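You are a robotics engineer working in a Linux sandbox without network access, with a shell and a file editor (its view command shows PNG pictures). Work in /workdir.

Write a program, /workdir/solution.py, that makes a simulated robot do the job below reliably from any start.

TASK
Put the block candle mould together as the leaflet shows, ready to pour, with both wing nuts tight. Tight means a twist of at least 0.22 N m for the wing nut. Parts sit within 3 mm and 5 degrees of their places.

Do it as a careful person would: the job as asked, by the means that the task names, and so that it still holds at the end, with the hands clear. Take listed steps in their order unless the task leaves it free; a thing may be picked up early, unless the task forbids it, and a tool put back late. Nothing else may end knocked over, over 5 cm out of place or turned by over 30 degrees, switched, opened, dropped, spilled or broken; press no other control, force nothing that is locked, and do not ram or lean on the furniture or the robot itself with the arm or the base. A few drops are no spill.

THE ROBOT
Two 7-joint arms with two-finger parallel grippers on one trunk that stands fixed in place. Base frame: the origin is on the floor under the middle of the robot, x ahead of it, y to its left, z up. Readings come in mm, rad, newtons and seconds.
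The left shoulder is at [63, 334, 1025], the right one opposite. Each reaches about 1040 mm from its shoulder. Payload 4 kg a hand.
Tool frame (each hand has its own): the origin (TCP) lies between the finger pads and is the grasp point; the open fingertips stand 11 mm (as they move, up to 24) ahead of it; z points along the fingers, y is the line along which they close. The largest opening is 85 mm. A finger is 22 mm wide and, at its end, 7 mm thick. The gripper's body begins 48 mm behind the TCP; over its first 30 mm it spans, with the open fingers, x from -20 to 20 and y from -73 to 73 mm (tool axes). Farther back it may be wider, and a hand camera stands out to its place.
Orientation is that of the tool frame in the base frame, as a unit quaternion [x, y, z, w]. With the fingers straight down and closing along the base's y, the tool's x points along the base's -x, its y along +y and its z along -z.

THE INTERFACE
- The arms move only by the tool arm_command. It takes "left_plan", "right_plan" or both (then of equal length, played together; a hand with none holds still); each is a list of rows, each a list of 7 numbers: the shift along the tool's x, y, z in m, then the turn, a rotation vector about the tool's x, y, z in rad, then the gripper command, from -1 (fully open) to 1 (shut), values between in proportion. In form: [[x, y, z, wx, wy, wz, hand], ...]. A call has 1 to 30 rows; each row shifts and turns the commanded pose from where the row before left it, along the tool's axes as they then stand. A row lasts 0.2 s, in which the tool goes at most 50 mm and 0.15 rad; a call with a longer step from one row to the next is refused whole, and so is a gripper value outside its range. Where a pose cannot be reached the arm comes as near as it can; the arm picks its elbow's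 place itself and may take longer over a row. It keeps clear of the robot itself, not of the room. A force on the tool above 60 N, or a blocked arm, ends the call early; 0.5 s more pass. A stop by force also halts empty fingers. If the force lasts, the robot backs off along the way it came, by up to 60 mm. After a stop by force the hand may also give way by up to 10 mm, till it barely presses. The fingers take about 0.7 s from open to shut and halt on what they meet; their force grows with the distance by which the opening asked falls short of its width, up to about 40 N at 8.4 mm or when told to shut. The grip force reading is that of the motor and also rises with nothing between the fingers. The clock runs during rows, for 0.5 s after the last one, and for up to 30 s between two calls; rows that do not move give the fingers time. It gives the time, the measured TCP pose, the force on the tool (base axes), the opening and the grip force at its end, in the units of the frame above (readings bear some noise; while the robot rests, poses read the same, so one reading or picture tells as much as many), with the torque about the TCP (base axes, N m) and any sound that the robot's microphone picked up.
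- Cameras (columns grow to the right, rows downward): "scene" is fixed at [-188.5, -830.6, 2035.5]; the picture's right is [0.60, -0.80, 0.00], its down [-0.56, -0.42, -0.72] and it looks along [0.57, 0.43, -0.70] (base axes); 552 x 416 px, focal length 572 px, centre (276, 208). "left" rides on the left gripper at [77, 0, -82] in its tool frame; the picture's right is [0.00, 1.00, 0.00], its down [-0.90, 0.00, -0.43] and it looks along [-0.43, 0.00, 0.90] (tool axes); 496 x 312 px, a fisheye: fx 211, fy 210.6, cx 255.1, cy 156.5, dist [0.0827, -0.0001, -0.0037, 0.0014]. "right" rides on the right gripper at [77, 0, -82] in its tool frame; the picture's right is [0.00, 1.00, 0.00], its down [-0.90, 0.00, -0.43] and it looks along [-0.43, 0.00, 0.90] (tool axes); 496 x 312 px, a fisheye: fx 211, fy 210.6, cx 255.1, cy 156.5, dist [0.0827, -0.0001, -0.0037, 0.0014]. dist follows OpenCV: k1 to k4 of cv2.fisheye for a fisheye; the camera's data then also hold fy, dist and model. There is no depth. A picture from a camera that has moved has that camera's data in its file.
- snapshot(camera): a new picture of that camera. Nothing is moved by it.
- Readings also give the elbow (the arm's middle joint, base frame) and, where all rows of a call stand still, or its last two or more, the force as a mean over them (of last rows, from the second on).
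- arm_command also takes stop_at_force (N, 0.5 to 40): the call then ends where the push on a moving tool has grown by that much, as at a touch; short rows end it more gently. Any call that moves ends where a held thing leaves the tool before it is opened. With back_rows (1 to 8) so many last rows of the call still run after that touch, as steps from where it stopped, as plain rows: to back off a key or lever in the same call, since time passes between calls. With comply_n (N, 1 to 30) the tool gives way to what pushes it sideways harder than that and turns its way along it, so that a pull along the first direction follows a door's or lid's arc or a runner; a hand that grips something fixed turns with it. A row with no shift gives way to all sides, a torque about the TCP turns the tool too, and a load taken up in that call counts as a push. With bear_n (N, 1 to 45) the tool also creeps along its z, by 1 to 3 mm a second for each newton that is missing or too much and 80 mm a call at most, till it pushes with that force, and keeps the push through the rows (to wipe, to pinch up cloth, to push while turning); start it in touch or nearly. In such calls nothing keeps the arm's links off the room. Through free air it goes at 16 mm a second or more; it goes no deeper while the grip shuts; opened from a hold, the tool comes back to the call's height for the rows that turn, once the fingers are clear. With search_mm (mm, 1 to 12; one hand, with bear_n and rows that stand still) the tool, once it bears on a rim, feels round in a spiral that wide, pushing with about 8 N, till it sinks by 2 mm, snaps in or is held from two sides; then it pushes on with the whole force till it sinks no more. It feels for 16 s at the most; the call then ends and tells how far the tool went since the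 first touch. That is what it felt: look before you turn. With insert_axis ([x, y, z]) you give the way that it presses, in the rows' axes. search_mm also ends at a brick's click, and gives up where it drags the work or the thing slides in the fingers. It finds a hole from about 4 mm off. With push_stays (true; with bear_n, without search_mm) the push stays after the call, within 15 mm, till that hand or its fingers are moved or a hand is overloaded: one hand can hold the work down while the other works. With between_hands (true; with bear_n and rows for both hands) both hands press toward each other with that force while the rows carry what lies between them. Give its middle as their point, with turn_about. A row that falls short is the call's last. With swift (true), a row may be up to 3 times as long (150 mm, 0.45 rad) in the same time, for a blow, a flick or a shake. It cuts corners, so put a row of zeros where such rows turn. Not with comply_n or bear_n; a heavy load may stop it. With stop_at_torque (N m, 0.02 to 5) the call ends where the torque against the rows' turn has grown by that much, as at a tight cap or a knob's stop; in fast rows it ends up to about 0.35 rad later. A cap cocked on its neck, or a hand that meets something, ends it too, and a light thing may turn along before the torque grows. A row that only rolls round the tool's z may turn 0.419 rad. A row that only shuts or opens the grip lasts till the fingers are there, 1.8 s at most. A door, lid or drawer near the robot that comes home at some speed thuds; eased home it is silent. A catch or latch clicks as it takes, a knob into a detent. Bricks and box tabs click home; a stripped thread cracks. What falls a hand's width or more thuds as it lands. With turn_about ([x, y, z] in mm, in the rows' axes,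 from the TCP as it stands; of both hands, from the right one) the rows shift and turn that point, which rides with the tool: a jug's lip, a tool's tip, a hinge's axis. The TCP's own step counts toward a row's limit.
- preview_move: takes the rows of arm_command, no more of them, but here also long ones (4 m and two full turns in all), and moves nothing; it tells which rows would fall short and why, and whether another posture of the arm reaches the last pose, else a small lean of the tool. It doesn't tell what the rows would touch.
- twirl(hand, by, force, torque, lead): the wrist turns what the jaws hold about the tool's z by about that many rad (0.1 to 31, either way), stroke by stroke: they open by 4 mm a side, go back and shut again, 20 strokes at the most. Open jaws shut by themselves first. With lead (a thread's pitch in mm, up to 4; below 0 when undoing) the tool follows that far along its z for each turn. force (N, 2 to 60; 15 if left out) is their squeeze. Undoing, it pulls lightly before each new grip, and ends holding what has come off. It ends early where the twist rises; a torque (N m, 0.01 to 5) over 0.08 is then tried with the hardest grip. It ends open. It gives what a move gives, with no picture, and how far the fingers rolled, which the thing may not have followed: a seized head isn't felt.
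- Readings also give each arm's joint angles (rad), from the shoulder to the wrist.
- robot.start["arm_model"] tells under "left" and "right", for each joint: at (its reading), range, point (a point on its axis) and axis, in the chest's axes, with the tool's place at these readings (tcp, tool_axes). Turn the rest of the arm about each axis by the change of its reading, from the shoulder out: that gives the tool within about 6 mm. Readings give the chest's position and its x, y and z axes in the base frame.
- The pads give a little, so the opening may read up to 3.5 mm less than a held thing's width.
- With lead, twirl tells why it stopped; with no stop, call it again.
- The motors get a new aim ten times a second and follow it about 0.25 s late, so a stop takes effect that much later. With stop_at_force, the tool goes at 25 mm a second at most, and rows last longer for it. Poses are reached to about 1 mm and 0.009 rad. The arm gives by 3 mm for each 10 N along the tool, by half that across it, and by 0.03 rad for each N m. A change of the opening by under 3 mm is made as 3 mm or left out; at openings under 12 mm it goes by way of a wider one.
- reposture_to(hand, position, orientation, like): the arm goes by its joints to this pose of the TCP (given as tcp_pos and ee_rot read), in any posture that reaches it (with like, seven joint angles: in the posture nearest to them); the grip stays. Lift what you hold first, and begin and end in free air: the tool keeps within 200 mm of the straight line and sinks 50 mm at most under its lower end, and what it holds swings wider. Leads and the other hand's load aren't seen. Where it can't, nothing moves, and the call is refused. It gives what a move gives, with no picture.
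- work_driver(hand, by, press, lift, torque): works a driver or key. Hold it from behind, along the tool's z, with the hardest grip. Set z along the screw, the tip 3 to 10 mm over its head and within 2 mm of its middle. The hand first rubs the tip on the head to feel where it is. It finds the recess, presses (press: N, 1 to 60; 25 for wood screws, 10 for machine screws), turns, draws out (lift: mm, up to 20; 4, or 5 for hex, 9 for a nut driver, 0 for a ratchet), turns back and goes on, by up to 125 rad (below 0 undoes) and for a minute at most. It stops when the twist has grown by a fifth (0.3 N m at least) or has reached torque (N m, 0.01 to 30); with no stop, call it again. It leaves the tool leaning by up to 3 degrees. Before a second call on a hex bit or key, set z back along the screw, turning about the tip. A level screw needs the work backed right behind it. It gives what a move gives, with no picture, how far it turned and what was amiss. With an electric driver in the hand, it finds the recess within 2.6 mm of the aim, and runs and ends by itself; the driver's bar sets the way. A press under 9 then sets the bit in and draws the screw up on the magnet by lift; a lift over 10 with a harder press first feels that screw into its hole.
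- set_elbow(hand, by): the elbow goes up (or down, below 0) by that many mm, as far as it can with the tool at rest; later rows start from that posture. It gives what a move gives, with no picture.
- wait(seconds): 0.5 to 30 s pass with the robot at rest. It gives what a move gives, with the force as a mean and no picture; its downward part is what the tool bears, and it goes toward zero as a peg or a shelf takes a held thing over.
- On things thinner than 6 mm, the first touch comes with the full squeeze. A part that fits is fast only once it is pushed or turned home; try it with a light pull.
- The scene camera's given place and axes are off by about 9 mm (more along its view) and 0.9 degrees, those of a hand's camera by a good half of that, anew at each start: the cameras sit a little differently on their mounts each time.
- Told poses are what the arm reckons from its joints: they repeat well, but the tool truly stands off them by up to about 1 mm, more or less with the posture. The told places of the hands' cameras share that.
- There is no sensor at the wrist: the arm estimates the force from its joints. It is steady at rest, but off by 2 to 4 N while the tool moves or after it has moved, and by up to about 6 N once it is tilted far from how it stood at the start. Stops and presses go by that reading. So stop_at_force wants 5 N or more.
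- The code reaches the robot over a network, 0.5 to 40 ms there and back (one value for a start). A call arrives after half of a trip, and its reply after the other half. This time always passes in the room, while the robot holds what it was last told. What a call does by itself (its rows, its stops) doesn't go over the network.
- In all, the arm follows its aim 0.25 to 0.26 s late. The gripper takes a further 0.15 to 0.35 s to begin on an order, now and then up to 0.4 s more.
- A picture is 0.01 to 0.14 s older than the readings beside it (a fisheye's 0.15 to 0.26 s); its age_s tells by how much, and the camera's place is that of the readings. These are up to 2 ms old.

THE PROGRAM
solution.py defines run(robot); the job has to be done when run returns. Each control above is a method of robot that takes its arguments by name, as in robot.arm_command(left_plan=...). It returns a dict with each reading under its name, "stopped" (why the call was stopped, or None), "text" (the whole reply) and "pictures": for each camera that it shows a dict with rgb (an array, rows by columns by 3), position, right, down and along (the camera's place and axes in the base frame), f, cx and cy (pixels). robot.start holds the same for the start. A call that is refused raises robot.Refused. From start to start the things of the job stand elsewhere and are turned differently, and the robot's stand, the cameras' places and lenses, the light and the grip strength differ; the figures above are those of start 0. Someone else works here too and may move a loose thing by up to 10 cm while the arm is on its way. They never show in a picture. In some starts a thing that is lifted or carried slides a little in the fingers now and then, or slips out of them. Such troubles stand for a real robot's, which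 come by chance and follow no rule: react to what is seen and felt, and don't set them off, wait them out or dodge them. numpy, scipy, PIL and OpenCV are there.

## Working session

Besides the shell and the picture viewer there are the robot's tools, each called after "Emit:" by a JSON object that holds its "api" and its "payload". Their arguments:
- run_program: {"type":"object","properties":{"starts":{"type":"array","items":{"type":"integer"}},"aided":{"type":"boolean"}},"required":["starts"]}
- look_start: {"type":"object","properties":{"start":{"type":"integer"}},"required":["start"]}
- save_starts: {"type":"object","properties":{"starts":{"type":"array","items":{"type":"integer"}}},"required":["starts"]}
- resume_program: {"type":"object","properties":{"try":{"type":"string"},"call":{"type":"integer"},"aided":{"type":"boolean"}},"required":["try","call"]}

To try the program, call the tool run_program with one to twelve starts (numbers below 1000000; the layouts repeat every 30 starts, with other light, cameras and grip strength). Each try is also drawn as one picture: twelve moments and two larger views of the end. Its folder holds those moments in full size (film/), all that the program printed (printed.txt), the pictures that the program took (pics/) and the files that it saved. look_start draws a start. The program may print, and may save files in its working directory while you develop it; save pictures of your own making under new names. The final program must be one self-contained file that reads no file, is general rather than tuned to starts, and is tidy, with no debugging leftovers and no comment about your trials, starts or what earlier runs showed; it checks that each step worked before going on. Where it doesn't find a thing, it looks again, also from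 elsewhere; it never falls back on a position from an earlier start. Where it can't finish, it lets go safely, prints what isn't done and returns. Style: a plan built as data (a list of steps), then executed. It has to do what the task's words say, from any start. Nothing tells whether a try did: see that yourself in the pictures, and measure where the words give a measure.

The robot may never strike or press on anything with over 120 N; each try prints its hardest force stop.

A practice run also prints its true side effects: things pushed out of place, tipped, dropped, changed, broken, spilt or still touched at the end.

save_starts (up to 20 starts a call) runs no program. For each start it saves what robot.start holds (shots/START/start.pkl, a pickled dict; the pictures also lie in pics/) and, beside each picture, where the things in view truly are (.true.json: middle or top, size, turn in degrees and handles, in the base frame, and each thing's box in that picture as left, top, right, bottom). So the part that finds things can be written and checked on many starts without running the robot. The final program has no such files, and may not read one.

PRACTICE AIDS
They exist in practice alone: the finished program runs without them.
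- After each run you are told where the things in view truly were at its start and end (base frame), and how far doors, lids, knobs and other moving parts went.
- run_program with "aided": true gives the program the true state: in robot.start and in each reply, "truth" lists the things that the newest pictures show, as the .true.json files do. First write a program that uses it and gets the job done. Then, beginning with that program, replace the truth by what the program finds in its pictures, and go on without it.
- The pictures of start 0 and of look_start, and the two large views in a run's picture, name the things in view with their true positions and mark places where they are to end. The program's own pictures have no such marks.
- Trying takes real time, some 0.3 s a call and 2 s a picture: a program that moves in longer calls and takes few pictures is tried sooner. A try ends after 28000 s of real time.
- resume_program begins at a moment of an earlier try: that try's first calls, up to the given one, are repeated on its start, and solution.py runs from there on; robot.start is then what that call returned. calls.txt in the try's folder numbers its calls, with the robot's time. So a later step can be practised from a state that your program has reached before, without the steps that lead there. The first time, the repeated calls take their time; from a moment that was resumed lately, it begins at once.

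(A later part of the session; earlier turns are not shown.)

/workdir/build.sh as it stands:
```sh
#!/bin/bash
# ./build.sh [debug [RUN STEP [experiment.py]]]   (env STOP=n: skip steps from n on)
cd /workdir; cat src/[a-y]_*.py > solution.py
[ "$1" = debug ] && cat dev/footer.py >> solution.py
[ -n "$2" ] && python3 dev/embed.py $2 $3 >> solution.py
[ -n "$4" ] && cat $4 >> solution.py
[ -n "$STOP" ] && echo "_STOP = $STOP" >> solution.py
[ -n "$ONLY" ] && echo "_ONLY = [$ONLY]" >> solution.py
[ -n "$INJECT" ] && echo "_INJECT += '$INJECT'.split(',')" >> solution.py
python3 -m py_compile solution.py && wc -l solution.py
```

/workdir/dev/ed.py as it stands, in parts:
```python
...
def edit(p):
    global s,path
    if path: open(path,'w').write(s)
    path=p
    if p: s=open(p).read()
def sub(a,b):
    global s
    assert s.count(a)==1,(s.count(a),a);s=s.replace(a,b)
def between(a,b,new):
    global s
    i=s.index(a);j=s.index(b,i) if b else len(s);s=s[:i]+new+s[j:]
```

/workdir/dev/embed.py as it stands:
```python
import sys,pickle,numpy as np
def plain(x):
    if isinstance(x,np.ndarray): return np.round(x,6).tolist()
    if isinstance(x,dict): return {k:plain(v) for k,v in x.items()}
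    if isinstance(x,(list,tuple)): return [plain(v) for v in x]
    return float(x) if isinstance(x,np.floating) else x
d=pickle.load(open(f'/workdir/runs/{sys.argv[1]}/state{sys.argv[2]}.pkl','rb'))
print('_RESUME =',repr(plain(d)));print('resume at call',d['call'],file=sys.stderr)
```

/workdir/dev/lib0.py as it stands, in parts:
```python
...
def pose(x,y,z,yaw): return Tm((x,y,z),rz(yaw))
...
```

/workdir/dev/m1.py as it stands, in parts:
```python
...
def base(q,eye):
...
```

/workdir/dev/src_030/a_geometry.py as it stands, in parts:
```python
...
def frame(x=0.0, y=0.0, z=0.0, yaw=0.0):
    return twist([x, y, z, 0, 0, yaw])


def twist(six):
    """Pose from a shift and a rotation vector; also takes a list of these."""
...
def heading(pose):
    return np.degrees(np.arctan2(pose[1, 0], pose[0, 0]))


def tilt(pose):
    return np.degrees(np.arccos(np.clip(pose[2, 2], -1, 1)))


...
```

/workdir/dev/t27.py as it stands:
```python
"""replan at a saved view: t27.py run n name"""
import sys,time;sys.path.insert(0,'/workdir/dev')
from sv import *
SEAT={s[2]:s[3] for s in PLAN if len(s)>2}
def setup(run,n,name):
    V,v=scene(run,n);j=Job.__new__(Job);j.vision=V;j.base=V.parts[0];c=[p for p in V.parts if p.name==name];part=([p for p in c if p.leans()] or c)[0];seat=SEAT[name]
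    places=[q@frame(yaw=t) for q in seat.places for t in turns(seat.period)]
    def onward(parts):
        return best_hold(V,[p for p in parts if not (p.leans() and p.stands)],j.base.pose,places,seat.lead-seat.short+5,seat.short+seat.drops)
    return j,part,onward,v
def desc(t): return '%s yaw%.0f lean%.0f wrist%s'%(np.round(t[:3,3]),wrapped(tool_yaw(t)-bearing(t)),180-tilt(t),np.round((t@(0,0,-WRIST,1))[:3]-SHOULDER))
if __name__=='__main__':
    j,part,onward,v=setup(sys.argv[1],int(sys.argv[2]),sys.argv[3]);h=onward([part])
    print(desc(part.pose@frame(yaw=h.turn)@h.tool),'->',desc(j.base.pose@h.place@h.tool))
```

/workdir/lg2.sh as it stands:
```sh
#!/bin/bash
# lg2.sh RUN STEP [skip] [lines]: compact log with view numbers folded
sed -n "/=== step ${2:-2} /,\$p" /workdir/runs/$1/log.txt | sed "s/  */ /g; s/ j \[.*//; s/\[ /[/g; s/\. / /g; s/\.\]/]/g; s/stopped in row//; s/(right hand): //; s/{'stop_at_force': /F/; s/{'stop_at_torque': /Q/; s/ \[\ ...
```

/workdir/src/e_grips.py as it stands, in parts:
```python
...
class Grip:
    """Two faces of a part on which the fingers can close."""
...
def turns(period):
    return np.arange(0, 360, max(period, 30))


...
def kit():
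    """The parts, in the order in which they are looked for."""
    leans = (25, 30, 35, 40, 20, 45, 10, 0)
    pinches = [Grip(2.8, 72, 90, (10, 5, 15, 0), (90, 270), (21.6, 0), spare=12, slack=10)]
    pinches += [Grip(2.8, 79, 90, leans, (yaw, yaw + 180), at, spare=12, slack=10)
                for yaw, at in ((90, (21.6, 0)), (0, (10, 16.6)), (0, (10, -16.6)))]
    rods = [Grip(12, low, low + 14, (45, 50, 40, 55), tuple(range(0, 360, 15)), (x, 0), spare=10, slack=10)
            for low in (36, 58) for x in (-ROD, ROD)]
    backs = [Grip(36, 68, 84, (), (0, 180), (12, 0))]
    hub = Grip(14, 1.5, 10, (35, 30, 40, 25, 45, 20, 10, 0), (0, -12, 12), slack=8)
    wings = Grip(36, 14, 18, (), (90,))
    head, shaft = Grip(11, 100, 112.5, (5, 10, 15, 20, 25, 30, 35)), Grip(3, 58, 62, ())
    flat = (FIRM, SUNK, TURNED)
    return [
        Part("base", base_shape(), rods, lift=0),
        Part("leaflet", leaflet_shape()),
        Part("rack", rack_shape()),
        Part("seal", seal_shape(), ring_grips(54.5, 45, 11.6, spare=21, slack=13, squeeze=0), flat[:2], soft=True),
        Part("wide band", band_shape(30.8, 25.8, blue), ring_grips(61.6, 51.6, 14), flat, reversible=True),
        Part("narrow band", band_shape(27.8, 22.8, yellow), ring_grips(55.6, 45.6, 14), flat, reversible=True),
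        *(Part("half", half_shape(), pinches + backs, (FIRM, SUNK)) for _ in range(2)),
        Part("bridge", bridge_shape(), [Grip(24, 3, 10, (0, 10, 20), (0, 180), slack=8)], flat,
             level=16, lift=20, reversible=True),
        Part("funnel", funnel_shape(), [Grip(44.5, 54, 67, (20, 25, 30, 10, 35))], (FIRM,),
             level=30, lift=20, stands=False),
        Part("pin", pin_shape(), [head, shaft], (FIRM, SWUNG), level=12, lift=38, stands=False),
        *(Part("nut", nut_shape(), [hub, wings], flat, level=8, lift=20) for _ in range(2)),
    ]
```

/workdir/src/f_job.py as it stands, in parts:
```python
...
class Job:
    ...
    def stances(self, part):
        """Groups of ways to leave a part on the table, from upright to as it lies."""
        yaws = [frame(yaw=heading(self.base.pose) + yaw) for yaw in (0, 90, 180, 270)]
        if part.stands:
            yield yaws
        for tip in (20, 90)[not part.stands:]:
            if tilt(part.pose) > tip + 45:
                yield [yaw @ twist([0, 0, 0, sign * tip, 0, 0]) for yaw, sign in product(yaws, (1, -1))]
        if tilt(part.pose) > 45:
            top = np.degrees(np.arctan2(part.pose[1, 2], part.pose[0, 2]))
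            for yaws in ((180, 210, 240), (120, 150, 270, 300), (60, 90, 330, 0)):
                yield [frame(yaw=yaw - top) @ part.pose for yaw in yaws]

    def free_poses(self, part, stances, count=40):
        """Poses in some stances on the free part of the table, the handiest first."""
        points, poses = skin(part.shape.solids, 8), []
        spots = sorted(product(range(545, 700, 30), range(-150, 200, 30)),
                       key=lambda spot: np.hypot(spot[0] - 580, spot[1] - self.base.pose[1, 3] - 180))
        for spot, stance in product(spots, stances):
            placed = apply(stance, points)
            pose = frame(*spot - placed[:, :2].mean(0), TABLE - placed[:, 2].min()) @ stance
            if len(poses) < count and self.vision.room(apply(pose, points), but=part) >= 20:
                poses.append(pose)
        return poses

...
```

```bash
cd /workdir && cp -r src dev/src_033 && cat > /tmp/e.py <<'EOF'
from ed import *
edit('src/f_job.py')
between('''        yaws = [frame(yaw=heading(self.base.pose) + yaw) for yaw in (0, 90, 180, 270)]
        if part.stands:''','''    def free_poses(''','''        yaws = [frame(yaw=heading(self.base.pose) + yaw) for yaw in (0, 90, 180, 270)]
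        alike = [frame(yaw=turn) for turn in turns(max(part.shape.period, 180))]
        if part.stands:
            yield yaws
        for tip in (20, 90)[not part.stands:]:
            if tilt(part.pose) > tip + 45:
                yield [yaw @ twist([0, 0, 0, sign * tip, 0, 0]) for yaw, sign in product(yaws, (1, -1))]
        if tilt(part.pose) > 45:
            top = np.degrees(np.arctan2(part.pose[1, 2], part.pose[0, 2]))
            for yaws in ((180, 210, 240), (120, 150, 270, 300), (60, 90, 330, 0)):
                yield [frame(yaw=yaw - top) @ part.pose @ turn for yaw, turn in product(yaws, alike)]

''')
edit('src/e_grips.py')
sub('''    backs = [Grip(36, 68, 84, (), (0, 180), (12, 0))]''','''    outsides = [Grip(36, 68, 84, (), (0, 180), (12, 0)), Grip(23, 68, 84, (), (90, 270), (11.5, 0))]''')
sub('pinches + backs','pinches + outsides')
edit(None)
EOF
PYTHONPATH=dev python3 /tmp/e.py && ./build.sh && export OMP_NUM_THREADS=1 OPENBLAS_NUM_THREADS=1 && (python3 dev/t5.py 0 2 > /tmp/t5a & python3 dev/t5.py 1 2 > /tmp/t5b; wait; sort -n /tmp/t5a /tmp/t5b | cut -c1-230)
```

```text
1666 solution.py
0 sea g0 l35 c10|hal g0 l10 c8|hal g1 l40 c11|wid g0 l40 c3|nar g0 l40 c1|bri g0 l0 c4|nut g0 l35 c2|nut g0 l35 c5|pin g0 l15 c2|fun g0 l20 c0 2.3
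1 sea g0 l40 c7|hal g0 l10 c7|hal g1 l40 c11|wid g0 l40 c3|nar g0 l40 c1|bri g0 l0 c4|nut g0 l35 c3|nut g0 l35 c5|pin g0 l10 c1|fun g0 l20 c0 1.8
2 sea g0 l35 c6|hal g1 l35 c10|hal g1 l40 c11|wid g0 l40 c3|nar g0 l40 c0|DRAG[644. 647.] 14|bri g0 l0 c4|nut g0 l35 c2|nut g0 l35 c6|pin g0 l10 c1|fun g0 l20 c0 3.1
3 sea g0 l40 c5|hal g0 l10 c7|hal g1 l40 c10|wid g0 l40 c3|nar g0 l40 c0|bri g0 l0 c4|nut g0 l35 c2|nut g0 l35 c5|pin g0 l15 c2|fun g0 l20 c0 1.6
4 sea g0 l40 c5|hal g0 l10 c7|hal g1 l40 c10|wid g0 l40 c3|nar g0 l40 c1|bri g0 l0 c4|nut g0 l35 c2|nut g0 l35 c5|pin g0 l10 c1|fun g0 l20 c0 1.6
5 sea g0 l40 c5|hal g0 l10 c7|hal g1 l40 c10|wid g0 l40 c3|nar g0 l40 c1|bri g0 l0 c4|nut g0 l35 c3|nut g0 l35 c6|pin g0 l20 c3|fun g0 l20 c0 2.0
6 sea g0 l40 c5|hal g0 l10 c7|hal g1 l40 c11|wid g0 l40 c3|nar g0 l40 c2|bri g0 l0 c4|nut g0 l35 c2|nut g0 l35 c5|pin g0 l10 c1|fun g0 l20 c0 1.7
7 sea g0 l40 c5|hal g0 l10 c7|hal g1 l40 c11|wid g0 l40 c3|nar g0 l40 c0|bri g0 l0 c3|nut g0 l35 c2|nut g0 l35 c4|pin g0 l10 c1|fun g0 l20 c0 1.6
8 sea g0 l40 c5|hal g0 l10 c7|hal g1 l40 c10|wid g0 l40 c3|nar g0 l40 c0|bri g0 l0 c4|nut g0 l35 c2|nut g0 l35 c5|pin g0 l10 c1|fun g0 l20 c0 1.9
9 sea g0 l40 c5|hal g1 l35 c9|hal g1 l40 c11|wid g0 l40 c3|nar g0 l40 c1|bri g0 l0 c4|nut g0 l35 c3|nut g0 l35 c6|pin g0 l10 c1|fun g0 l20 c0 2.0
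10 sea g0 l40 c5|hal g1 l35 c9|hal g1 l40 c11|wid g0 l40 c3|nar g0 l40 c1|bri g0 l0 c4|nut g0 l35 c3|nut g0 l35 c5|pin g0 l10 c1|fun g0 l20 c0 1.7
11 sea g0 l40 c9|hal g0 l10 c7|hal g1 l40 c10|wid g0 l40 c3|nar g0 l40 c2|bri g0 l0 c4|nut g0 l35 c3|nut g0 l35 c5|pin g0 l10 c1|fun g0 l20 c0 2.1
12 sea g0 l40 c6|hal g1 l35 c9|hal g1 l40 c11|wid g0 l40 c3|nar g0 l40 c1|bri g0 l0 c4|nut g0 l35 c2|nut g0 l30 c6|pin g0 l10 c1|fun g0 l20 c1 1.8
13 sea g0 l40 c6|hal g0 l5 c7|hal g1 l40 c11|wid g0 l40 c3|nar g0 l40 c2|DRAG[677. 634.] 13|bri g0 l0 c4|nut g0 l35 c2|nut g0 l35 c6|pin g0 l10 c1|fun g0 l20 c0 3.8
14 sea g1 l0 c17|hal g0 l10 c7|hal g1 l40 c10|wid g0 l40 c3|nar g0 l40 c1|bri g0 l0 c4|nut g0 l35 c2|nut g0 l35 c5|pin g0 l10 c1|fun g0 l20 c0 1.5
15 sea g0 l40 c6|hal g0 l5 c7|hal g1 l40 c10|wid g0 l40 c3|nar g0 l40 c1|bri g0 l0 c4|nut g0 l35 c2|nut g0 l35 c6|pin g0 l10 c1|fun g0 l20 c0 2.1
16 sea g0 l40 c6|hal g0 l5 c7|hal g1 l40 c10|wid g0 l40 c3|nar g0 l40 c1|bri g0 l0 c4|nut g0 l35 c2|nut g0 l35 c5|pin g0 l10 c1|fun g0 l20 c0 2.2
17 sea g0 l40 c6|hal g0 l10 c7|hal g1 l40 c11|wid g0 l40 c4|nar g0 l40 c1|bri g0 l0 c4|nut g0 l35 c3|nut g0 l35 c5|pin g0 l10 c1|fun g0 l20 c0 1.6
18 sea g1 l0 c17|hal g0 l10 c7|hal g1 l40 c11|wid g0 l40 c3|nar g0 l40 c1|bri g0 l0 c4|nut g0 l35 c4|nut g0 l35 c5|pin g0 l15 c2|fun g0 l20 c0 1.8
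19 sea g0 l40 c5|hal g0 l10 c7|hal g1 l40 c10|wid g0 l40 c3|nar g0 l40 c2|bri g0 l0 c4|nut g0 l35 c3|nut g0 l35 c6|pin g0 l10 c2|fun g0 l20 c1 1.8
20 sea g0 l40 c10|hal g1 l35 c10|hal g1 l40 c11|wid g0 l40 c3|nar g0 l40 c1|bri g0 l0 c4|nut g0 l35 c2|nut g0 l35 c5|pin g0 l10 c1|fun g0 l20 c0 1.8
21 sea g1 l0 c17|hal g0 l5 c7|hal g1 l40 c11|wid g0 l40 c2|nar g0 l40 c1|bri g0 l0 c4|nut g0 l35 c2|nut g0 l35 c6|pin g0 l10 c1|fun g0 l20 c0 2.4
22 SEAL!!|hal g0 l5 c8|hal g1 l40 c11|wid g0 l40 c3|nar g0 l40 c1|bri g0 l0 c4|nut g0 l35 c2|nut g0 l35 c4|pin g0 l10 c1|fun g0 l20 c0 1.6
23 sea g1 l0 c17|hal g0 l10 c7|hal g1 l40 c11|wid g0 l40 c3|nar g0 l40 c1|bri g0 l0 c4|nut g0 l35 c2|nut g0 l35 c5|pin g0 l15 c2|fun g0 l20 c0 2.0
24 sea g0 l40 c5|hal g0 l10 c7|hal g1 l40 c11|wid g0 l40 c4|nar g0 l40 c1|bri g0 l0 c4|nut g0 l35 c1|nut g0 l35 c5|pin g0 l10 c2|fun g0 l20 c0 1.4
25 sea g0 l40 c5|hal g0 l10 c7|hal g1 l40 c10|wid g0 l40 c3|nar g0 l40 c2|bri g0 l0 c4|nut g0 l35 c3|nut g0 l35 c6|pin g0 l10 c1|fun g0 l20 c0 1.7
26 sea g0 l45 c7|hal g0 l10 c7|hal g1 l40 c11|wid g0 l40 c4|nar g0 l40 c1|bri g0 l0 c4|nut g0 l35 c2|nut g0 l35 c5|pin g0 l10 c1|fun g0 l20 c0 2.1
27 sea g0 l40 c5|hal g0 l10 c7|hal g1 l40 c12|wid g0 l40 c3|nar g0 l40 c1|bri g0 l0 c4|nut g0 l35 c3|nut g0 l35 c4|pin g0 l15 c2|fun g0 l20 c0 1.6
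28 sea g0 l40 c10|hal g0 l10 c7|hal g1 l40 c10|wid g0 l40 c3|nar g0 l40 c1|bri g0 l0 c3|nut g0 l35 c2|nut g0 l35 c5|pin g0 l10 c1|fun g0 l20 c0 2.0
29 sea g1 l0 c16|hal g0 l10 c8|hal g1 l40 c11|wid g0 l40 c3|nar g0 l40 c1|bri g0 l0 c4|nut g0 l35 c2|nut g0 l35 c5|pin g0 l10 c1|fun g0 l20 c0 2.0
```

```bash
cd /workdir && ./build.sh debug && export OMP_NUM_THREADS=1 OPENBLAS_NUM_THREADS=1 && (nohup sh -c 'python3 dev/t28.py pin 40 > /tmp/t28pin; python3 dev/t28.py nut 40 > /tmp/t28nut; python3 dev/t28.py funnel 30 > /tmp/t28fun' >/dev/null 2>&1 &) ; echo ok
```

```text
1815 solution.py
ok
```

Emit:
{"api": "run_program", "payload": {"starts": [39,42,59,41,47,49,35,43,52,32,48,50], "aided": true}}

```text
start 39: the program ran to its end; ended at 1341 s after 839 calls; force stops 0; side effects: none; picture: runs/034_start39/film.png
truly, at the start (base frame, mm): mould base middle [644.0, -229.0, 967.0], turned -89.0 degrees; mould seal middle [658.0, -45.0, 906.0], turned -78.0 degrees; mould half middle [665.0, 67.0, 945.0], turned -92.0 degrees; mould half middle [584.0, 155.0, 945.0], turned 79.0 degrees; wide clamp band middle [559.0, -61.0, 907.0], turned -116.0 degrees; narrow clamp band middle [539.0, 45.0, 907.0], turned -94.0 degrees; mould bridge middle [587.0, -489.0, 921.0], turned -95.0 degrees; wick pin middle [730.0, -451.0, 968.0], turned -95.0 degrees; filling funnel middle [723.0, -540.0, 963.0], turned -95.0 degrees; wing nut middle [656.0, -449.0, 918.0], turned -103.0 degrees; wing nut middle [648.0, -539.0, 918.0], turned -87.0 degrees; fittings rack middle [657.0, -494.0, 922.0], turned -95.0 degrees
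truly, at the end (base frame, mm): mould base middle [643.0, -229.0, 967.0], turned -90.0 degrees; mould seal middle [643.0, -228.0, 922.0], turned -89.0 degrees; mould half middle [643.0, -243.0, 965.0], turned -89.0 degrees; mould half middle [643.0, -215.0, 965.0], turned 90.0 degrees; wide clamp band middle [643.0, -229.0, 955.0], turned -90.0 degrees; narrow clamp band middle [643.0, -229.0, 989.0], turned -90.0 degrees; mould bridge middle [642.0, -228.0, 1015.0], turned -90.0 degrees; wick pin middle [642.0, -229.0, 980.0], turned -27.0 degrees; filling funnel middle [643.0, -242.0, 1040.0], turned -64.0 degrees; wing nut middle [643.0, -171.0, 1031.0], turned -24.0 degrees; wing nut middle [644.0, -287.0, 1031.0], turned -32.0 degrees; fittings rack middle [657.0, -494.0, 922.0], turned -95.0 degrees
truly, parts that move: top black chest drawer slides from 0 (shut) to 353 (open) mm: 0 at the start, 0 to 0 on the way, 0 at the end; second black chest drawer slides from 0 (shut) to 353 (open) mm: 0 at the start, 0 to 0 on the way, 0 at the end
The mould is ready to pour.

start 42: the program ran to its end; ended at 1214 s after 774 calls; force stops 0; side effects: none; picture: runs/034_start42/film.png
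truly, at the start (base frame, mm): mould base middle [626.0, -197.0, 967.0], turned -91.0 degrees; mould seal middle [622.0, -34.0, 906.0], turned -93.0 degrees; mould half middle [661.0, 80.0, 945.0], turned -80.0 degrees; mould half middle [655.0, 169.0, 945.0], turned 87.0 degrees; wide clamp band middle [550.0, -54.0, 907.0], turned -90.0 degrees; narrow clamp band middle [590.0, 116.0, 907.0], turned -91.0 degrees; mould bridge middle [602.0, -442.0, 921.0], turned -92.0 degrees; wick pin middle [744.0, -398.0, 968.0], turned -92.0 degrees; filling funnel middle [740.0, -488.0, 963.0], turned -92.0 degrees; wing nut middle [669.0, -400.0, 918.0], turned -100.0 degrees; wing nut middle [665.0, -490.0, 918.0], turned -84.0 degrees; fittings rack middle [672.0, -445.0, 922.0], turned -92.0 degrees
truly, at the end (base frame, mm): mould base middle [625.0, -197.0, 967.0], turned -91.0 degrees; mould seal middle [625.0, -197.0, 922.0], turned -91.0 degrees; mould half middle [625.0, -211.0, 965.0], turned -91.0 degrees; mould half middle [625.0, -182.0, 965.0], turned 89.0 degrees; wide clamp band middle [625.0, -196.0, 955.0], turned -91.0 degrees; narrow clamp band middle [625.0, -196.0, 989.0], turned -91.0 degrees; mould bridge middle [626.0, -197.0, 1015.0], turned -91.0 degrees; filling funnel middle [626.0, -210.0, 1040.0], turned -93.0 degrees; wing nut middle [626.0, -139.0, 1031.0], turned 165.0 degrees; wing nut middle [624.0, -255.0, 1031.0], turned -30.0 degrees; fittings rack middle [672.0, -445.0, 922.0], turned -92.0 degrees
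truly, parts that move: top black chest drawer slides from 0 (shut) to 353 (open) mm: 0 at the start, 0 to 0 on the way, 0 at the end; second black chest drawer slides from 0 (shut) to 353 (open) mm: 0 at the start, 0 to 0 on the way, 0 at the end
The mould is ready to pour.

start 59: the program ran to its end; ended at 553 s after 404 calls; force stops 1, the hardest at 60 N; side effects: none; picture: runs/034_start59/film.png
truly, at the start (base frame, mm): mould base middle [634.0, -221.0, 967.0], turned -107.0 degrees; mould seal middle [657.0, -29.0, 906.0], turned -109.0 degrees; mould half middle [632.0, 63.0, 945.0], turned -100.0 degrees; mould half middle [673.0, 158.0, 945.0], turned 118.0 degrees; wide clamp band middle [565.0, -31.0, 907.0], turned -85.0 degrees; narrow clamp band middle [542.0, 88.0, 907.0], turned -76.0 degrees; mould bridge middle [623.0, -493.0, 921.0], turned -70.0 degrees; wick pin middle [738.0, -399.0, 968.0], turned -70.0 degrees; filling funnel middle [769.0, -483.0, 963.0], turned -70.0 degrees; wing nut middle [669.0, -428.0, 918.0], turned -78.0 degrees; wing nut middle [700.0, -513.0, 918.0], turned -62.0 degrees; fittings rack middle [689.0, -469.0, 922.0], turned -70.0 degrees; leaflet middle [824.0, 90.0, 1033.0], turned -90.0 degrees
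truly, at the end (base frame, mm): mould base middle [634.0, -221.0, 967.0], turned -107.0 degrees; mould seal middle [635.0, -221.0, 922.0], turned -107.0 degrees; mould half middle [631.0, -235.0, 965.0], turned -107.0 degrees; mould half middle [600.0, 284.0, 913.0], turned -68.0 degrees; wide clamp band middle [565.0, -31.0, 907.0], turned -85.0 degrees; narrow clamp band middle [542.0, 88.0, 907.0], turned -76.0 degrees; mould bridge middle [623.0, -493.0, 921.0], turned -70.0 degrees; wick pin middle [738.0, -399.0, 968.0], turned -70.0 degrees; filling funnel middle [769.0, -483.0, 963.0], turned -70.0 degrees; wing nut middle [669.0, -428.0, 918.0], turned -78.0 degrees; wing nut middle [700.0, -513.0, 918.0], turned -62.0 degrees; fittings rack middle [689.0, -469.0, 922.0], turned -70.0 degrees
truly, parts that move: top black chest drawer slides from 0 (shut) to 353 (open) mm: 0 at the start, 0 to 0 on the way, 0 at the end; second black chest drawer slides from 0 (shut) to 353 (open) mm: 0 at the start, 0 to 0 on the way, 0 at the end
Stopped, as the half can't be brought to its place. Not done: stand the second half in the seal; slide the wide band on; slide the narrow band on; have the studs within reach; lay the bridge on the studs; screw the first wing nut tight; screw the second wing nut tight; push the wick pin in; set the funnel in

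start 41: the program ran to its end; ended at 1110 s after 706 calls; force stops 0; side effects: none; picture: runs/034_start41/film.png
truly, at the start (base frame, mm): mould base middle [657.0, -229.0, 967.0], turned -84.0 degrees; mould seal middle [639.0, -51.0, 906.0], turned -120.0 degrees; mould half middle [669.0, 45.0, 945.0], turned -73.0 degrees; mould half middle [571.0, 156.0, 945.0], turned 108.0 degrees; wide clamp band middle [544.0, -78.0, 907.0], turned -106.0 degrees; narrow clamp band middle [554.0, 45.0, 907.0], turned -120.0 degrees; mould bridge middle [587.0, -454.0, 921.0], turned -90.0 degrees; wick pin middle [726.0, -404.0, 968.0], turned -90.0 degrees; filling funnel middle [727.0, -493.0, 963.0], turned -90.0 degrees; wing nut middle [651.0, -409.0, 918.0], turned -98.0 degrees; wing nut middle [652.0, -499.0, 918.0], turned -82.0 degrees
truly, at the end (base frame, mm): mould base middle [657.0, -229.0, 967.0], turned -84.0 degrees; mould seal middle [657.0, -229.0, 922.0], turned -84.0 degrees; mould half middle [659.0, -243.0, 965.0], turned -83.0 degrees; mould half middle [655.0, -215.0, 965.0], turned 97.0 degrees; wide clamp band middle [657.0, -229.0, 955.0], turned -83.0 degrees; narrow clamp band middle [657.0, -229.0, 989.0], turned -83.0 degrees; mould bridge middle [657.0, -229.0, 1015.0], turned -83.0 degrees; wick pin middle [658.0, -228.0, 980.0], turned -83.0 degrees; filling funnel middle [659.0, -242.0, 1040.0], turned -83.0 degrees; wing nut middle [651.0, -171.0, 1031.0], turned 169.0 degrees; wing nut middle [663.0, -287.0, 1031.0], turned -34.0 degrees; fittings rack middle [657.0, -454.0, 922.0], turned -90.0 degrees
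truly, parts that move: top black chest drawer slides from 0 (shut) to 353 (open) mm: 0 at the start, 0 to 0 on the way, 0 at the end; second black chest drawer slides from 0 (shut) to 353 (open) mm: 0 at the start, 0 to 0 on the way, 0 at the end
The mould is ready to pour.

start 47: the program ran to its end; ended at 1057 s after 677 calls; force stops 0; side effects: none; picture: runs/034_start47/film.png
truly, at the start (base frame, mm): mould base middle [612.0, -222.0, 967.0], turned -99.0 degrees; mould seal middle [650.0, -78.0, 906.0], turned -92.0 degrees; mould half middle [650.0, 43.0, 945.0], turned -78.0 degrees; mould half middle [624.0, 98.0, 945.0], turned 88.0 degrees; wide clamp band middle [549.0, -50.0, 907.0], turned -118.0 degrees; narrow clamp band middle [569.0, 38.0, 907.0], turned -95.0 degrees; mould bridge middle [583.0, -446.0, 921.0], turned -98.0 degrees; wick pin middle [728.0, -416.0, 968.0], turned -98.0 degrees; filling funnel middle [716.0, -505.0, 963.0], turned -98.0 degrees; wing nut middle [653.0, -410.0, 918.0], turned -106.0 degrees; wing nut middle [641.0, -500.0, 918.0], turned -90.0 degrees; fittings rack middle [652.0, -456.0, 922.0], turned -98.0 degrees; leaflet middle [805.0, 75.0, 1033.0], turned -88.0 degrees
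truly, at the end (base frame, mm): mould base middle [612.0, -222.0, 967.0], turned -99.0 degrees; mould seal middle [611.0, -222.0, 922.0], turned -99.0 degrees; mould half middle [610.0, -237.0, 965.0], turned -99.0 degrees; mould half middle [614.0, -208.0, 965.0], turned 81.0 degrees; wide clamp band middle [612.0, -222.0, 955.0], turned -99.0 degrees; narrow clamp band middle [612.0, -222.0, 989.0], turned -99.0 degrees; mould bridge middle [612.0, -221.0, 1015.0], turned -99.0 degrees; wick pin middle [613.0, -221.0, 980.0], turned -78.0 degrees; filling funnel middle [610.0, -235.0, 1040.0], turned -46.0 degrees; wing nut middle [603.0, -279.0, 1031.0], turned 164.0 degrees; wing nut middle [621.0, -165.0, 1031.0], turned -14.0 degrees; fittings rack middle [652.0, -456.0, 922.0], turned -98.0 degrees
truly, parts that move: top black chest drawer slides from 0 (shut) to 353 (open) mm: 0 at the start, 0 to 0 on the way, 0 at the end; second black chest drawer slides from 0 (shut) to 353 (open) mm: 0 at the start, 0 to 0 on the way, 0 at the end
The mould is ready to pour.

start 49: the program ran to its end; ended at 1057 s after 656 calls; force stops 0; side effects: none; picture: runs/034_start49/film.png
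truly, at the start (base frame, mm): mould base middle [635.0, -208.0, 967.0], turned -94.0 degrees; mould seal middle [655.0, -18.0, 906.0], turned -80.0 degrees; mould half middle [625.0, 79.0, 945.0], turned -81.0 degrees; mould half middle [591.0, 160.0, 945.0], turned 124.0 degrees; wide clamp band middle [553.0, -51.0, 907.0], turned -100.0 degrees; narrow clamp band middle [549.0, 62.0, 907.0], turned -105.0 degrees; mould bridge middle [610.0, -450.0, 921.0], turned -82.0 degrees; wick pin middle [741.0, -381.0, 968.0], turned -82.0 degrees; filling funnel middle [754.0, -469.0, 963.0], turned -82.0 degrees; wing nut middle [668.0, -396.0, 918.0], turned -90.0 degrees; wing nut middle [681.0, -485.0, 918.0], turned -74.0 degrees; leaflet middle [821.0, 75.0, 1033.0], turned -86.0 degrees; fittings rack middle [679.0, -440.0, 922.0], turned -82.0 degrees
truly, at the end (base frame, mm): mould base middle [635.0, -208.0, 967.0], turned -94.0 degrees; mould seal middle [636.0, -208.0, 922.0], turned -94.0 degrees; mould half middle [634.0, -222.0, 965.0], turned -94.0 degrees; mould half middle [636.0, -193.0, 965.0], turned 86.0 degrees; wide clamp band middle [635.0, -207.0, 955.0], turned -94.0 degrees; narrow clamp band middle [635.0, -208.0, 989.0], turned -94.0 degrees; mould bridge middle [635.0, -208.0, 1015.0], turned -94.0 degrees; wick pin middle [636.0, -208.0, 980.0], turned -46.0 degrees; filling funnel middle [635.0, -222.0, 1040.0], turned -86.0 degrees; wing nut middle [631.0, -265.0, 1031.0], turned 169.0 degrees; wing nut middle [639.0, -150.0, 1031.0], turned -9.0 degrees; fittings rack middle [679.0, -440.0, 922.0], turned -82.0 degrees
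truly, parts that move: top black chest drawer slides from 0 (shut) to 353 (open) mm: 0 at the start, 0 to 0 on the way, 0 at the end; second black chest drawer slides from 0 (shut) to 353 (open) mm: 0 at the start, 0 to 0 on the way, 0 at the end
The mould is ready to pour.

start 35: the program ran to its end; ended at 1059 s after 657 calls; force stops 0; side effects: none; picture: runs/034_start35/film.png
truly, at the start (base frame, mm): mould base middle [660.0, -236.0, 967.0], turned -83.0 degrees; mould seal middle [615.0, -81.0, 906.0], turned -90.0 degrees; mould half middle [635.0, 72.0, 945.0], turned -81.0 degrees; mould half middle [667.0, 129.0, 945.0], turned 116.0 degrees; wide clamp band middle [540.0, -43.0, 907.0], turned -83.0 degrees; narrow clamp band middle [532.0, 91.0, 907.0], turned -84.0 degrees; mould bridge middle [649.0, -453.0, 921.0], turned -92.0 degrees; wick pin middle [790.0, -407.0, 968.0], turned -92.0 degrees; filling funnel middle [787.0, -497.0, 963.0], turned -92.0 degrees; wing nut middle [715.0, -410.0, 918.0], turned -100.0 degrees; wing nut middle [712.0, -500.0, 918.0], turned -84.0 degrees; leaflet middle [832.0, 82.0, 1033.0], turned -90.0 degrees
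truly, at the end (base frame, mm): mould base middle [659.0, -236.0, 967.0], turned -83.0 degrees; mould seal middle [659.0, -237.0, 922.0], turned -83.0 degrees; mould half middle [661.0, -251.0, 965.0], turned -83.0 degrees; mould half middle [657.0, -222.0, 965.0], turned 97.0 degrees; wide clamp band middle [659.0, -237.0, 955.0], turned -83.0 degrees; narrow clamp band middle [659.0, -236.0, 989.0], turned -83.0 degrees; mould bridge middle [659.0, -236.0, 1015.0], turned -83.0 degrees; wick pin middle [660.0, -236.0, 980.0], turned -85.0 degrees; filling funnel middle [661.0, -249.0, 1040.0], turned -84.0 degrees; wing nut middle [652.0, -179.0, 1031.0], turned 178.0 degrees; wing nut middle [667.0, -294.0, 1031.0], turned -28.0 degrees; fittings rack middle [718.0, -455.0, 922.0], turned -92.0 degrees
truly, parts that move: top black chest drawer slides from 0 (shut) to 353 (open) mm: 0 at the start, 0 to 0 on the way, 0 at the end; second black chest drawer slides from 0 (shut) to 353 (open) mm: 0 at the start, 0 to 0 on the way, 0 at the end
The mould is ready to pour.

start 43: the program ran to its end; ended at 1607 s after 1065 calls; force stops 0; side effects: none; picture: runs/034_start43/film.png
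truly, at the start (base frame, mm): mould base middle [706.0, -231.0, 967.0], turned -103.0 degrees; mould seal middle [575.0, -146.0, 906.0], turned -108.0 degrees; mould half middle [636.0, 38.0, 945.0], turned -83.0 degrees; mould half middle [651.0, 164.0, 945.0], turned 116.0 degrees; wide clamp band middle [536.0, -47.0, 907.0], turned -92.0 degrees; narrow clamp band middle [564.0, 59.0, 907.0], turned -100.0 degrees; mould bridge middle [569.0, -481.0, 921.0], turned -84.0 degrees; wick pin middle [703.0, -418.0, 968.0], turned -84.0 degrees; filling funnel middle [712.0, -507.0, 963.0], turned -84.0 degrees; wing nut middle [629.0, -430.0, 918.0], turned -92.0 degrees; wing nut middle [638.0, -520.0, 918.0], turned -76.0 degrees
truly, at the end (base frame, mm): mould base middle [678.0, -230.0, 967.0], turned -85.0 degrees; mould seal middle [678.0, -230.0, 922.0], turned -85.0 degrees; mould half middle [680.0, -244.0, 965.0], turned -85.0 degrees; mould half middle [677.0, -216.0, 965.0], turned 95.0 degrees; wide clamp band middle [678.0, -230.0, 955.0], turned -85.0 degrees; narrow clamp band middle [678.0, -230.0, 989.0], turned -85.0 degrees; mould bridge middle [678.0, -230.0, 1015.0], turned -85.0 degrees; wick pin middle [678.0, -230.0, 980.0], turned -74.0 degrees; filling funnel middle [679.0, -243.0, 1040.0], turned -52.0 degrees; wing nut middle [673.0, -172.0, 1031.0], turned -20.0 degrees; wing nut middle [683.0, -288.0, 1031.0], turned -26.0 degrees; fittings rack middle [638.0, -475.0, 922.0], turned -84.0 degrees
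truly, parts that move: top black chest drawer slides from 0 (shut) to 353 (open) mm: 0 at the start, 0 to 0 on the way, 0 at the end; second black chest drawer slides from 0 (shut) to 353 (open) mm: 0 at the start, 0 to 0 on the way, 0 at the end
The mould is ready to pour.

start 52: the program ran to its end; ended at 1175 s after 749 calls; force stops 0; side effects: none; picture: runs/034_start52/film.png
truly, at the start (base frame, mm): mould base middle [627.0, -212.0, 967.0], turned -104.0 degrees; mould seal middle [766.0, -177.0, 906.0], turned -91.0 degrees; mould half middle [642.0, 21.0, 945.0], turned -110.0 degrees; mould half middle [658.0, 101.0, 945.0], turned 90.0 degrees; wide clamp band middle [561.0, -52.0, 907.0], turned -81.0 degrees; narrow clamp band middle [569.0, 143.0, 907.0], turned -65.0 degrees; mould bridge middle [575.0, -460.0, 921.0], turned -97.0 degrees; wick pin middle [720.0, -428.0, 968.0], turned -97.0 degrees; filling funnel middle [709.0, -516.0, 963.0], turned -97.0 degrees; wing nut middle [645.0, -423.0, 918.0], turned -105.0 degrees; wing nut middle [634.0, -512.0, 918.0], turned -89.0 degrees; leaflet middle [819.0, 102.0, 1033.0], turned -90.0 degrees; fittings rack middle [645.0, -468.0, 922.0], turned -97.0 degrees
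truly, at the end (base frame, mm): mould base middle [627.0, -212.0, 967.0], turned -103.0 degrees; mould seal middle [627.0, -213.0, 922.0], turned 77.0 degrees; mould half middle [623.0, -226.0, 965.0], turned -103.0 degrees; mould half middle [630.0, -198.0, 965.0], turned 77.0 degrees; wide clamp band middle [627.0, -212.0, 955.0], turned -103.0 degrees; narrow clamp band middle [626.0, -212.0, 989.0], turned -103.0 degrees; mould bridge middle [627.0, -212.0, 1015.0], turned -103.0 degrees; wick pin middle [627.0, -212.0, 980.0], turned -82.0 degrees; filling funnel middle [624.0, -225.0, 1040.0], turned -50.0 degrees; wing nut middle [613.0, -269.0, 1031.0], turned -35.0 degrees; wing nut middle [640.0, -156.0, 1031.0], turned -16.0 degrees; fittings rack middle [645.0, -468.0, 922.0], turned -97.0 degrees
truly, parts that move: top black chest drawer slides from 0 (shut) to 353 (open) mm: 0 at the start, 0 to 0 on the way, 0 at the end; second black chest drawer slides from 0 (shut) to 353 (open) mm: 0 at the start, 0 to 0 on the way, 0 at the end
The mould is ready to pour.

start 32: the program ran to its end; ended at 1168 s after 735 calls; force stops 0; side effects: none; picture: runs/034_start32/film.png
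truly, at the start (base frame, mm): mould base middle [696.0, -237.0, 967.0], turned -80.0 degrees; mould seal middle [555.0, -158.0, 906.0], turned -88.0 degrees; mould half middle [650.0, 65.0, 945.0], turned -110.0 degrees; mould half middle [649.0, 165.0, 945.0], turned 74.0 degrees; wide clamp band middle [565.0, -31.0, 907.0], turned -89.0 degrees; narrow clamp band middle [563.0, 122.0, 907.0], turned -65.0 degrees; mould bridge middle [542.0, -478.0, 921.0], turned -92.0 degrees; wick pin middle [683.0, -434.0, 968.0], turned -92.0 degrees; filling funnel middle [680.0, -523.0, 963.0], turned -92.0 degrees; wing nut middle [609.0, -436.0, 918.0], turned -100.0 degrees; wing nut middle [605.0, -525.0, 918.0], turned -84.0 degrees; fittings rack middle [612.0, -481.0, 922.0], turned -92.0 degrees; leaflet middle [805.0, 86.0, 1033.0], turned -92.0 degrees
truly, at the end (base frame, mm): mould base middle [684.0, -239.0, 967.0], turned -81.0 degrees; mould seal middle [684.0, -239.0, 922.0], turned -82.0 degrees; mould half middle [685.0, -253.0, 965.0], turned -81.0 degrees; mould half middle [681.0, -225.0, 965.0], turned 99.0 degrees; wide clamp band middle [683.0, -238.0, 955.0], turned -81.0 degrees; narrow clamp band middle [683.0, -239.0, 989.0], turned -81.0 degrees; mould bridge middle [683.0, -239.0, 1015.0], turned -82.0 degrees; wick pin middle [684.0, -239.0, 980.0], turned -91.0 degrees; filling funnel middle [686.0, -252.0, 1040.0], turned -54.0 degrees; wing nut middle [692.0, -296.0, 1031.0], turned 146.0 degrees; wing nut middle [675.0, -182.0, 1031.0], turned -26.0 degrees; fittings rack middle [612.0, -481.0, 922.0], turned -92.0 degrees
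truly, parts that move: top black chest drawer slides from 0 (shut) to 353 (open) mm: 0 at the start, 0 to 0 on the way, 0 at the end; second black chest drawer slides from 0 (shut) to 353 (open) mm: 0 at the start, 0 to 0 on the way, 0 at the end
The mould is ready to pour.

start 48: the program ran to its end; ended at 1056 s after 648 calls; force stops 0; side effects: none; picture: runs/034_start48/film.png
truly, at the start (base frame, mm): mould base middle [653.0, -236.0, 967.0], turned -71.0 degrees; mould seal middle [658.0, -20.0, 906.0], turned -94.0 degrees; mould half middle [651.0, 46.0, 945.0], turned -92.0 degrees; mould half middle [679.0, 144.0, 945.0], turned 74.0 degrees; wide clamp band middle [564.0, -12.0, 907.0], turned -78.0 degrees; narrow clamp band middle [548.0, 118.0, 907.0], turned -71.0 degrees; mould bridge middle [589.0, -475.0, 921.0], turned -107.0 degrees; wick pin middle [736.0, -467.0, 968.0], turned -107.0 degrees; filling funnel middle [711.0, -553.0, 963.0], turned -107.0 degrees; wing nut middle [664.0, -450.0, 918.0], turned -115.0 degrees; wing nut middle [638.0, -537.0, 918.0], turned -99.0 degrees
truly, at the end (base frame, mm): mould base middle [653.0, -236.0, 967.0], turned -71.0 degrees; mould seal middle [652.0, -236.0, 922.0], turned 109.0 degrees; mould half middle [658.0, -250.0, 965.0], turned -70.0 degrees; mould half middle [648.0, -223.0, 965.0], turned 109.0 degrees; wide clamp band middle [653.0, -236.0, 955.0], turned -71.0 degrees; narrow clamp band middle [653.0, -236.0, 989.0], turned -70.0 degrees; mould bridge middle [653.0, -236.0, 1015.0], turned -71.0 degrees; wick pin middle [653.0, -236.0, 980.0], turned -86.0 degrees; filling funnel middle [657.0, -248.0, 1040.0], turned -57.0 degrees; wing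 nut middle [672.0, -291.0, 1031.0], turned -34.0 degrees; wing nut middle [633.0, -182.0, 1031.0], turned -15.0 degrees; fittings rack middle [656.0, -495.0, 922.0], turned -107.0 degrees
truly, parts that move: top black chest drawer slides from 0 (shut) to 353 (open) mm: 0 at the start, 0 to 0 on the way, 0 at the end; second black chest drawer slides from 0 (shut) to 353 (open) mm: 0 at the start, 0 to 0 on the way, 0 at the end
The mould is ready to pour.

start 50: the program ran to its end; ended at 283 s after 169 calls; force stops 0; side effects: none; picture: runs/034_start50/film.png
truly, at the start (base frame, mm): mould base middle [622.0, -227.0, 967.0], turned -77.0 degrees; mould seal middle [677.0, -28.0, 906.0], turned -86.0 degrees; mould half middle [671.0, 50.0, 945.0], turned -110.0 degrees; mould half middle [639.0, 150.0, 945.0], turned 68.0 degrees; wide clamp band middle [560.0, -18.0, 907.0], turned -100.0 degrees; narrow clamp band middle [536.0, 126.0, 907.0], turned -76.0 degrees; mould bridge middle [570.0, -477.0, 921.0], turned -101.0 degrees; wick pin middle [717.0, -456.0, 968.0], turned -101.0 degrees; filling funnel middle [700.0, -544.0, 963.0], turned -101.0 degrees; wing nut middle [643.0, -445.0, 918.0], turned -109.0 degrees; wing nut middle [625.0, -534.0, 918.0], turned -93.0 degrees; fittings rack middle [639.0, -491.0, 922.0], turned -101.0 degrees
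truly, at the end (base frame, mm): mould base middle [622.0, -227.0, 967.0], turned -77.0 degrees; mould seal middle [623.0, -226.0, 931.0], turned -76.0 degrees; mould half middle [671.0, 50.0, 945.0], turned -110.0 degrees; mould half middle [639.0, 150.0, 945.0], turned 68.0 degrees; wide clamp band middle [560.0, -18.0, 907.0], turned -100.0 degrees; narrow clamp band middle [536.0, 126.0, 907.0], turned -76.0 degrees; mould bridge middle [570.0, -477.0, 921.0], turned -101.0 degrees; wick pin middle [717.0, -456.0, 968.0], turned -101.0 degrees; filling funnel middle [700.0, -544.0, 963.0], turned -101.0 degrees; wing nut middle [643.0, -445.0, 918.0], turned -109.0 degrees; wing nut middle [625.0, -534.0, 918.0], turned -93.0 degrees; fittings rack middle [639.0, -491.0, 922.0], turned -101.0 degrees
truly, parts that move: top black chest drawer slides from 0 (shut) to 353 (open) mm: 0 at the start, 0 to 0 on the way, 0 at the end; second black chest drawer slides from 0 (shut) to 353 (open) mm: 0 at the start, 0 to 0 on the way, 0 at the end
Stopped, as there is no room to take the seal. Not done: put the seal over the boss; stand the first half in the seal; stand the second half in the seal; slide the wide band on; slide the narrow band on; have the studs within reach; lay the bridge on the studs; screw the first wing nut tight; screw the second wing nut tight; push the wick pin in; set the funnel in
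```

```bash
cd /workdir && ./lg2.sh 034_start50 2 1 50; cat /tmp/t28pin /tmp/t28nut /tmp/t28fun | cut -c1-120
```

```text
 === step 2 call 34 t52.0
 >put seal
 >take seal w54.5 at(0, -7) lean40 c9.0
 v11 >locate seal
 at [676.25 -26.53 900 -86.28 0 ] TRUE [677 -28 900 -86] tilt 0
 v12 = True [676.27 -27.22 900 -85.69 0 ] w 55.1 TRUE [677 -28 900 -86] tilt 0
 >aim seal w54.5 at(0, -7) lean40 c9.0
 v13 load True [623.68 -225.87 1054.16 -77.22 0.24] m0.72 inhand [0.22 -14.05 25.27] TRUE [624 -227 1054 -78] tilt 0
 v14 load True [621.54 -225.2 943.11 -77.27 0.38] m0.81 inhand [0.31 -14.09 25.33] TRUE [622 -226 943 -78] tilt 0
 >lower seal w54.5 at(0, -7) lean40 c9.0
 >seated seal w54.5 at(0, -7) lean40 c9.0
 >gap seal w54.5 at(0, -7) lean40 c9.0
 v15 v16 gap 9.4 [-0.08 0.18 7.59 -1.89 -1.55 2.57] [622.43 -226.19 923.59 -74.68 2.44] m0.62 TRUE [622 -223 916 -77] tilt 18
 >press_seal seal w54.5 at(0, -7) lean40 c9.0
 >press
 play F40} [630.9 -210.5 934.3] yaw-26 w 71.4  9 the held
 play {} [621.3 -230.1 974.3] yaw-28 w 63.5  3 the held
 >gap seal w54.5 at(0, -7) lean40 c9.0
 v17 v18 gap 7.7 [-0.84 -0.12 7.01 0.12 0.41 2.89] [622 -225.76 923.01 -74.54 0.43] m0.65 TRUE [622 -226 916 -77] tilt 12
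 >locate seal
 v19 v20 v21 v22 v23 v24 search seal m0.68 [612 -228] [621.9 -226.2 926.1] tilt 18 [([622.0, -226.0, 930.0], 12)]
 at [623.53 -227.07 920.54 -77.16 18.24] TRUE [622 -226 916 -77] tilt 12
 v25 >locate seal
 at [623.34 -226.22 920.54 -77.5 18.24] TRUE [622 -226 916 -77] tilt 12
 >make_room
 >take seal w45 at(0, 0) lean2 c13.6
 v26 >locate seal
 at [623.09 -226.97 920.54 102.4 18.24] TRUE [622 -226 916 -77] tilt 12
 v27 = True [623.55 -226.9 920.54 102.42 18.24] w 46.0 TRUE [622 -226 916 -77] tilt 12
 >set_down
 >locate seal
 v28 v29 v30 v31 v32 v33 search seal m0.48 [623 -210] [622.4 -229.8 937.5] tilt 30 [([623.0, -226.0, 931.0], 13)]
 v34 v35 v36 search seal m0.78 [623 -182] [623.2 -225.6 927.6] tilt 11 [([623.0, -226.0, 931.0], 13)]
 at [622.27 -226.13 921.92 103.34 11.19] TRUE [623 -226 916 -76] tilt 13
 v37 >locate seal
 at [621.04 -227.17 921.92 106.85 11.19] TRUE [623 -226 916 -76] tilt 13
 >make_room
 !! Trouble there is no room to take the seal
 !! Trouble there is no room to take the seal
 >withdraw
pin {-1: 7, 0: 7, 1: 16, 2: 10} max time 5
-1 15 rest(88, 0) xy[ 735. -543.] top-86 room1 holds 0/47 rack[ 73. 106.] 0s 0
-1 20 rest(88, 0) xy[ 783. -312.] top102 room20 holds 0/0 rack[-160.  137.] 0s 0
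-1 23 rest(88, 0) xy[ 790. -505.] top68 room17 holds 0/40 rack[-77. 152.] 0s 0
-1 26 rest(88, 0) xy[ 665. -387.] top-24 room2 holds 0/60 rack[-107.   43.] 1s 0
-1 28 rest(88, 0) xy[ 699. -413.] top-131 room7 holds 0/98 rack[-64.  23.] 1s 0
-1 35 rest(88, 0) xy[ 789. -358.] top80 room9 holds 0/32 rack[-91. 137.] 0s 0
-1 39 rest(88, 0) xy[ 822. -436.] top159 room3 holds 0/44 rack[-17. 110.] 1s 0
nut {-2: 12, -1: 5, 1: 20, 2: 3} max time 128
-2 0 rest(180, 0) xy[ 631. -416.] top-76 room10 holds 104/182 rack[-79. -22.] 113s 5
-1 3 rest(90, 0) xy[ 630. -560.] top-35 room9 holds 0/32 rack[156.  77.] 8s 0
-2 4 rest(180, 0) xy[ 621. -470.] top-13 room10 holds 201/288 rack[ -8. -13.] 128s 5
-2 6 rest(180, 0) xy[ 736. -583.] top65 room6 holds 9/104 rack[119.  86.] 27s 5
-2 7 rest(180, 0) xy[ 657. -537.] top10 room10 holds 94/264 rack[65. 10.] 34s 5
-1 11 rest(75, 0) xy[ 711. -545.] top-91 room7 holds 0/32 rack[136.  -8.] 6s 0
-2 12 rest(180, 0) xy[ 592. -488.] top-32 room10 holds 152/240 rack[ 12. -64.] 36s 5
-2 14 rest(180, 0) xy[ 659. -329.] top78 room10 holds 25/175 rack[-76.  -5.] 41s 5
-2 15 rest(180, 0) xy[ 539. -590.] top144 room6 holds 128/208 rack[116. -79.] 40s 5
-2 16 rest(90, 0) xy[ 605. -399.] top-154 room10 holds 26/30 rack[ -36. -119.] 33s 5
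-1 17 rest(90, 0) xy[ 583. -617.] top16 room11 holds 0/32 rack[123.  79.] 9s 0
-1 19 rest(0, 50) xy[ 680. -487.] top127 room9 holds 0/146 rack[14. -8.] 10s 0
-2 23 rest(180, 0) xy[ 640. -535.] top-30 room10 holds 94/211 rack[44.  9.] 51s 5
-2 30 rest(180, 0) xy[ 591. -294.] top24 room20 holds 182/251 rack[-186.  -28.] 42s 5
-2 32 rest(180, 0) xy[ 560. -319.] top150 room15 holds 120/244 rack[-171.  -86.] 37s 5
-1 37 rest(75, 0) xy[ 728. -627.] top-174 room5 holds 0/24 rack[103.  14.] 6s 0
-2 39 rest(180, 0) xy[ 717. -502.] top35 room10 holds 26/150 rack[40. 15.] 41s 5
funnel {-2: 12, -1: 7, 0: 4, 1: 7} max time 4
-2 0 rest(180, 0) xy[ 646. -632.] top-129 room5 holds 95/241 rack[126.  48.] 4s 5
-2 4 rest(180, 0) xy[ 812. -461.] top139 room20 holds 45/78 rack[ 19. 176.] 3s 5
-2 5 rest(180, 0) xy[ 621. -559.] top35 room12 holds 232/304 rack[70. -5.] 4s 5
-1 6 rest(66, 0) xy[ 819. -660.] top71 room20 holds 0/0 rack[172. 200.] 0s 0
-1 7 rest(66, 0) xy[ 754. -582.] top-147 room12 holds 0/22 rack[130.  46.] 0s 0
-2 9 rest(180, 0) xy[ 666. -443.] top178 room12 holds 211/308 rack[-24. -16.] 4s 5
-2 10 rest(180, 0) xy[ 707. -578.] top-15 room6 holds 48/176 rack[83. 22.] 4s 5
-1 13 rest(66, 0) xy[ 788. -372.] top-89 room7 holds 0/0 rack[-11. 109.] 0s 0
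-2 14 rest(180, 0) xy[ 889. -500.] top154 room20 holds 35/40 rack[ 87. 231.] 3s 5
-2 15 rest(180, 0) xy[ 761. -580.] top-127 room15 holds 19/109 rack[ 64. 137.] 4s 5
-1 17 rest(66, 0) xy[ 656. -632.] top15 room7 holds 0/28 rack[121. 108.] 2s 0
-1 18 rest(66, 0) xy[ 697. -442.] top-54 room9 holds 0/28 rack[32. 28.] 1s 0
-2 19 rest(180, 0) xy[ 691. -327.] top133 room1 holds 8/280 rack[-79.  27.] 3s 5
-1 20 rest(66, 0) xy[ 837. -398.] top106 room20 holds 0/0 rack[-73. 168.] 0s 0
-2 21 rest(180, 0) xy[ 814. -647.] top-35 room20 holds 36/56 rack[139. 169.] 3s 5
-2 24 rest(180, 0) xy[ 653. -551.] top134 room12 holds 208/272 rack[57.  1.] 3s 5
-2 26 rest(180, 0) xy[ 770. -504.] top106 room13 holds 19/127 rack[-30. 135.] 3s 5
-1 27 rest(66, 0) xy[ 758. -609.] top-96 room20 holds 0/0 rack[142. 127.] 0s 0
-2 28 rest(180, 0) xy[ 744. -557.] top-89 room4 holds 9/144 rack[ 28. 123.] 3s 5
```

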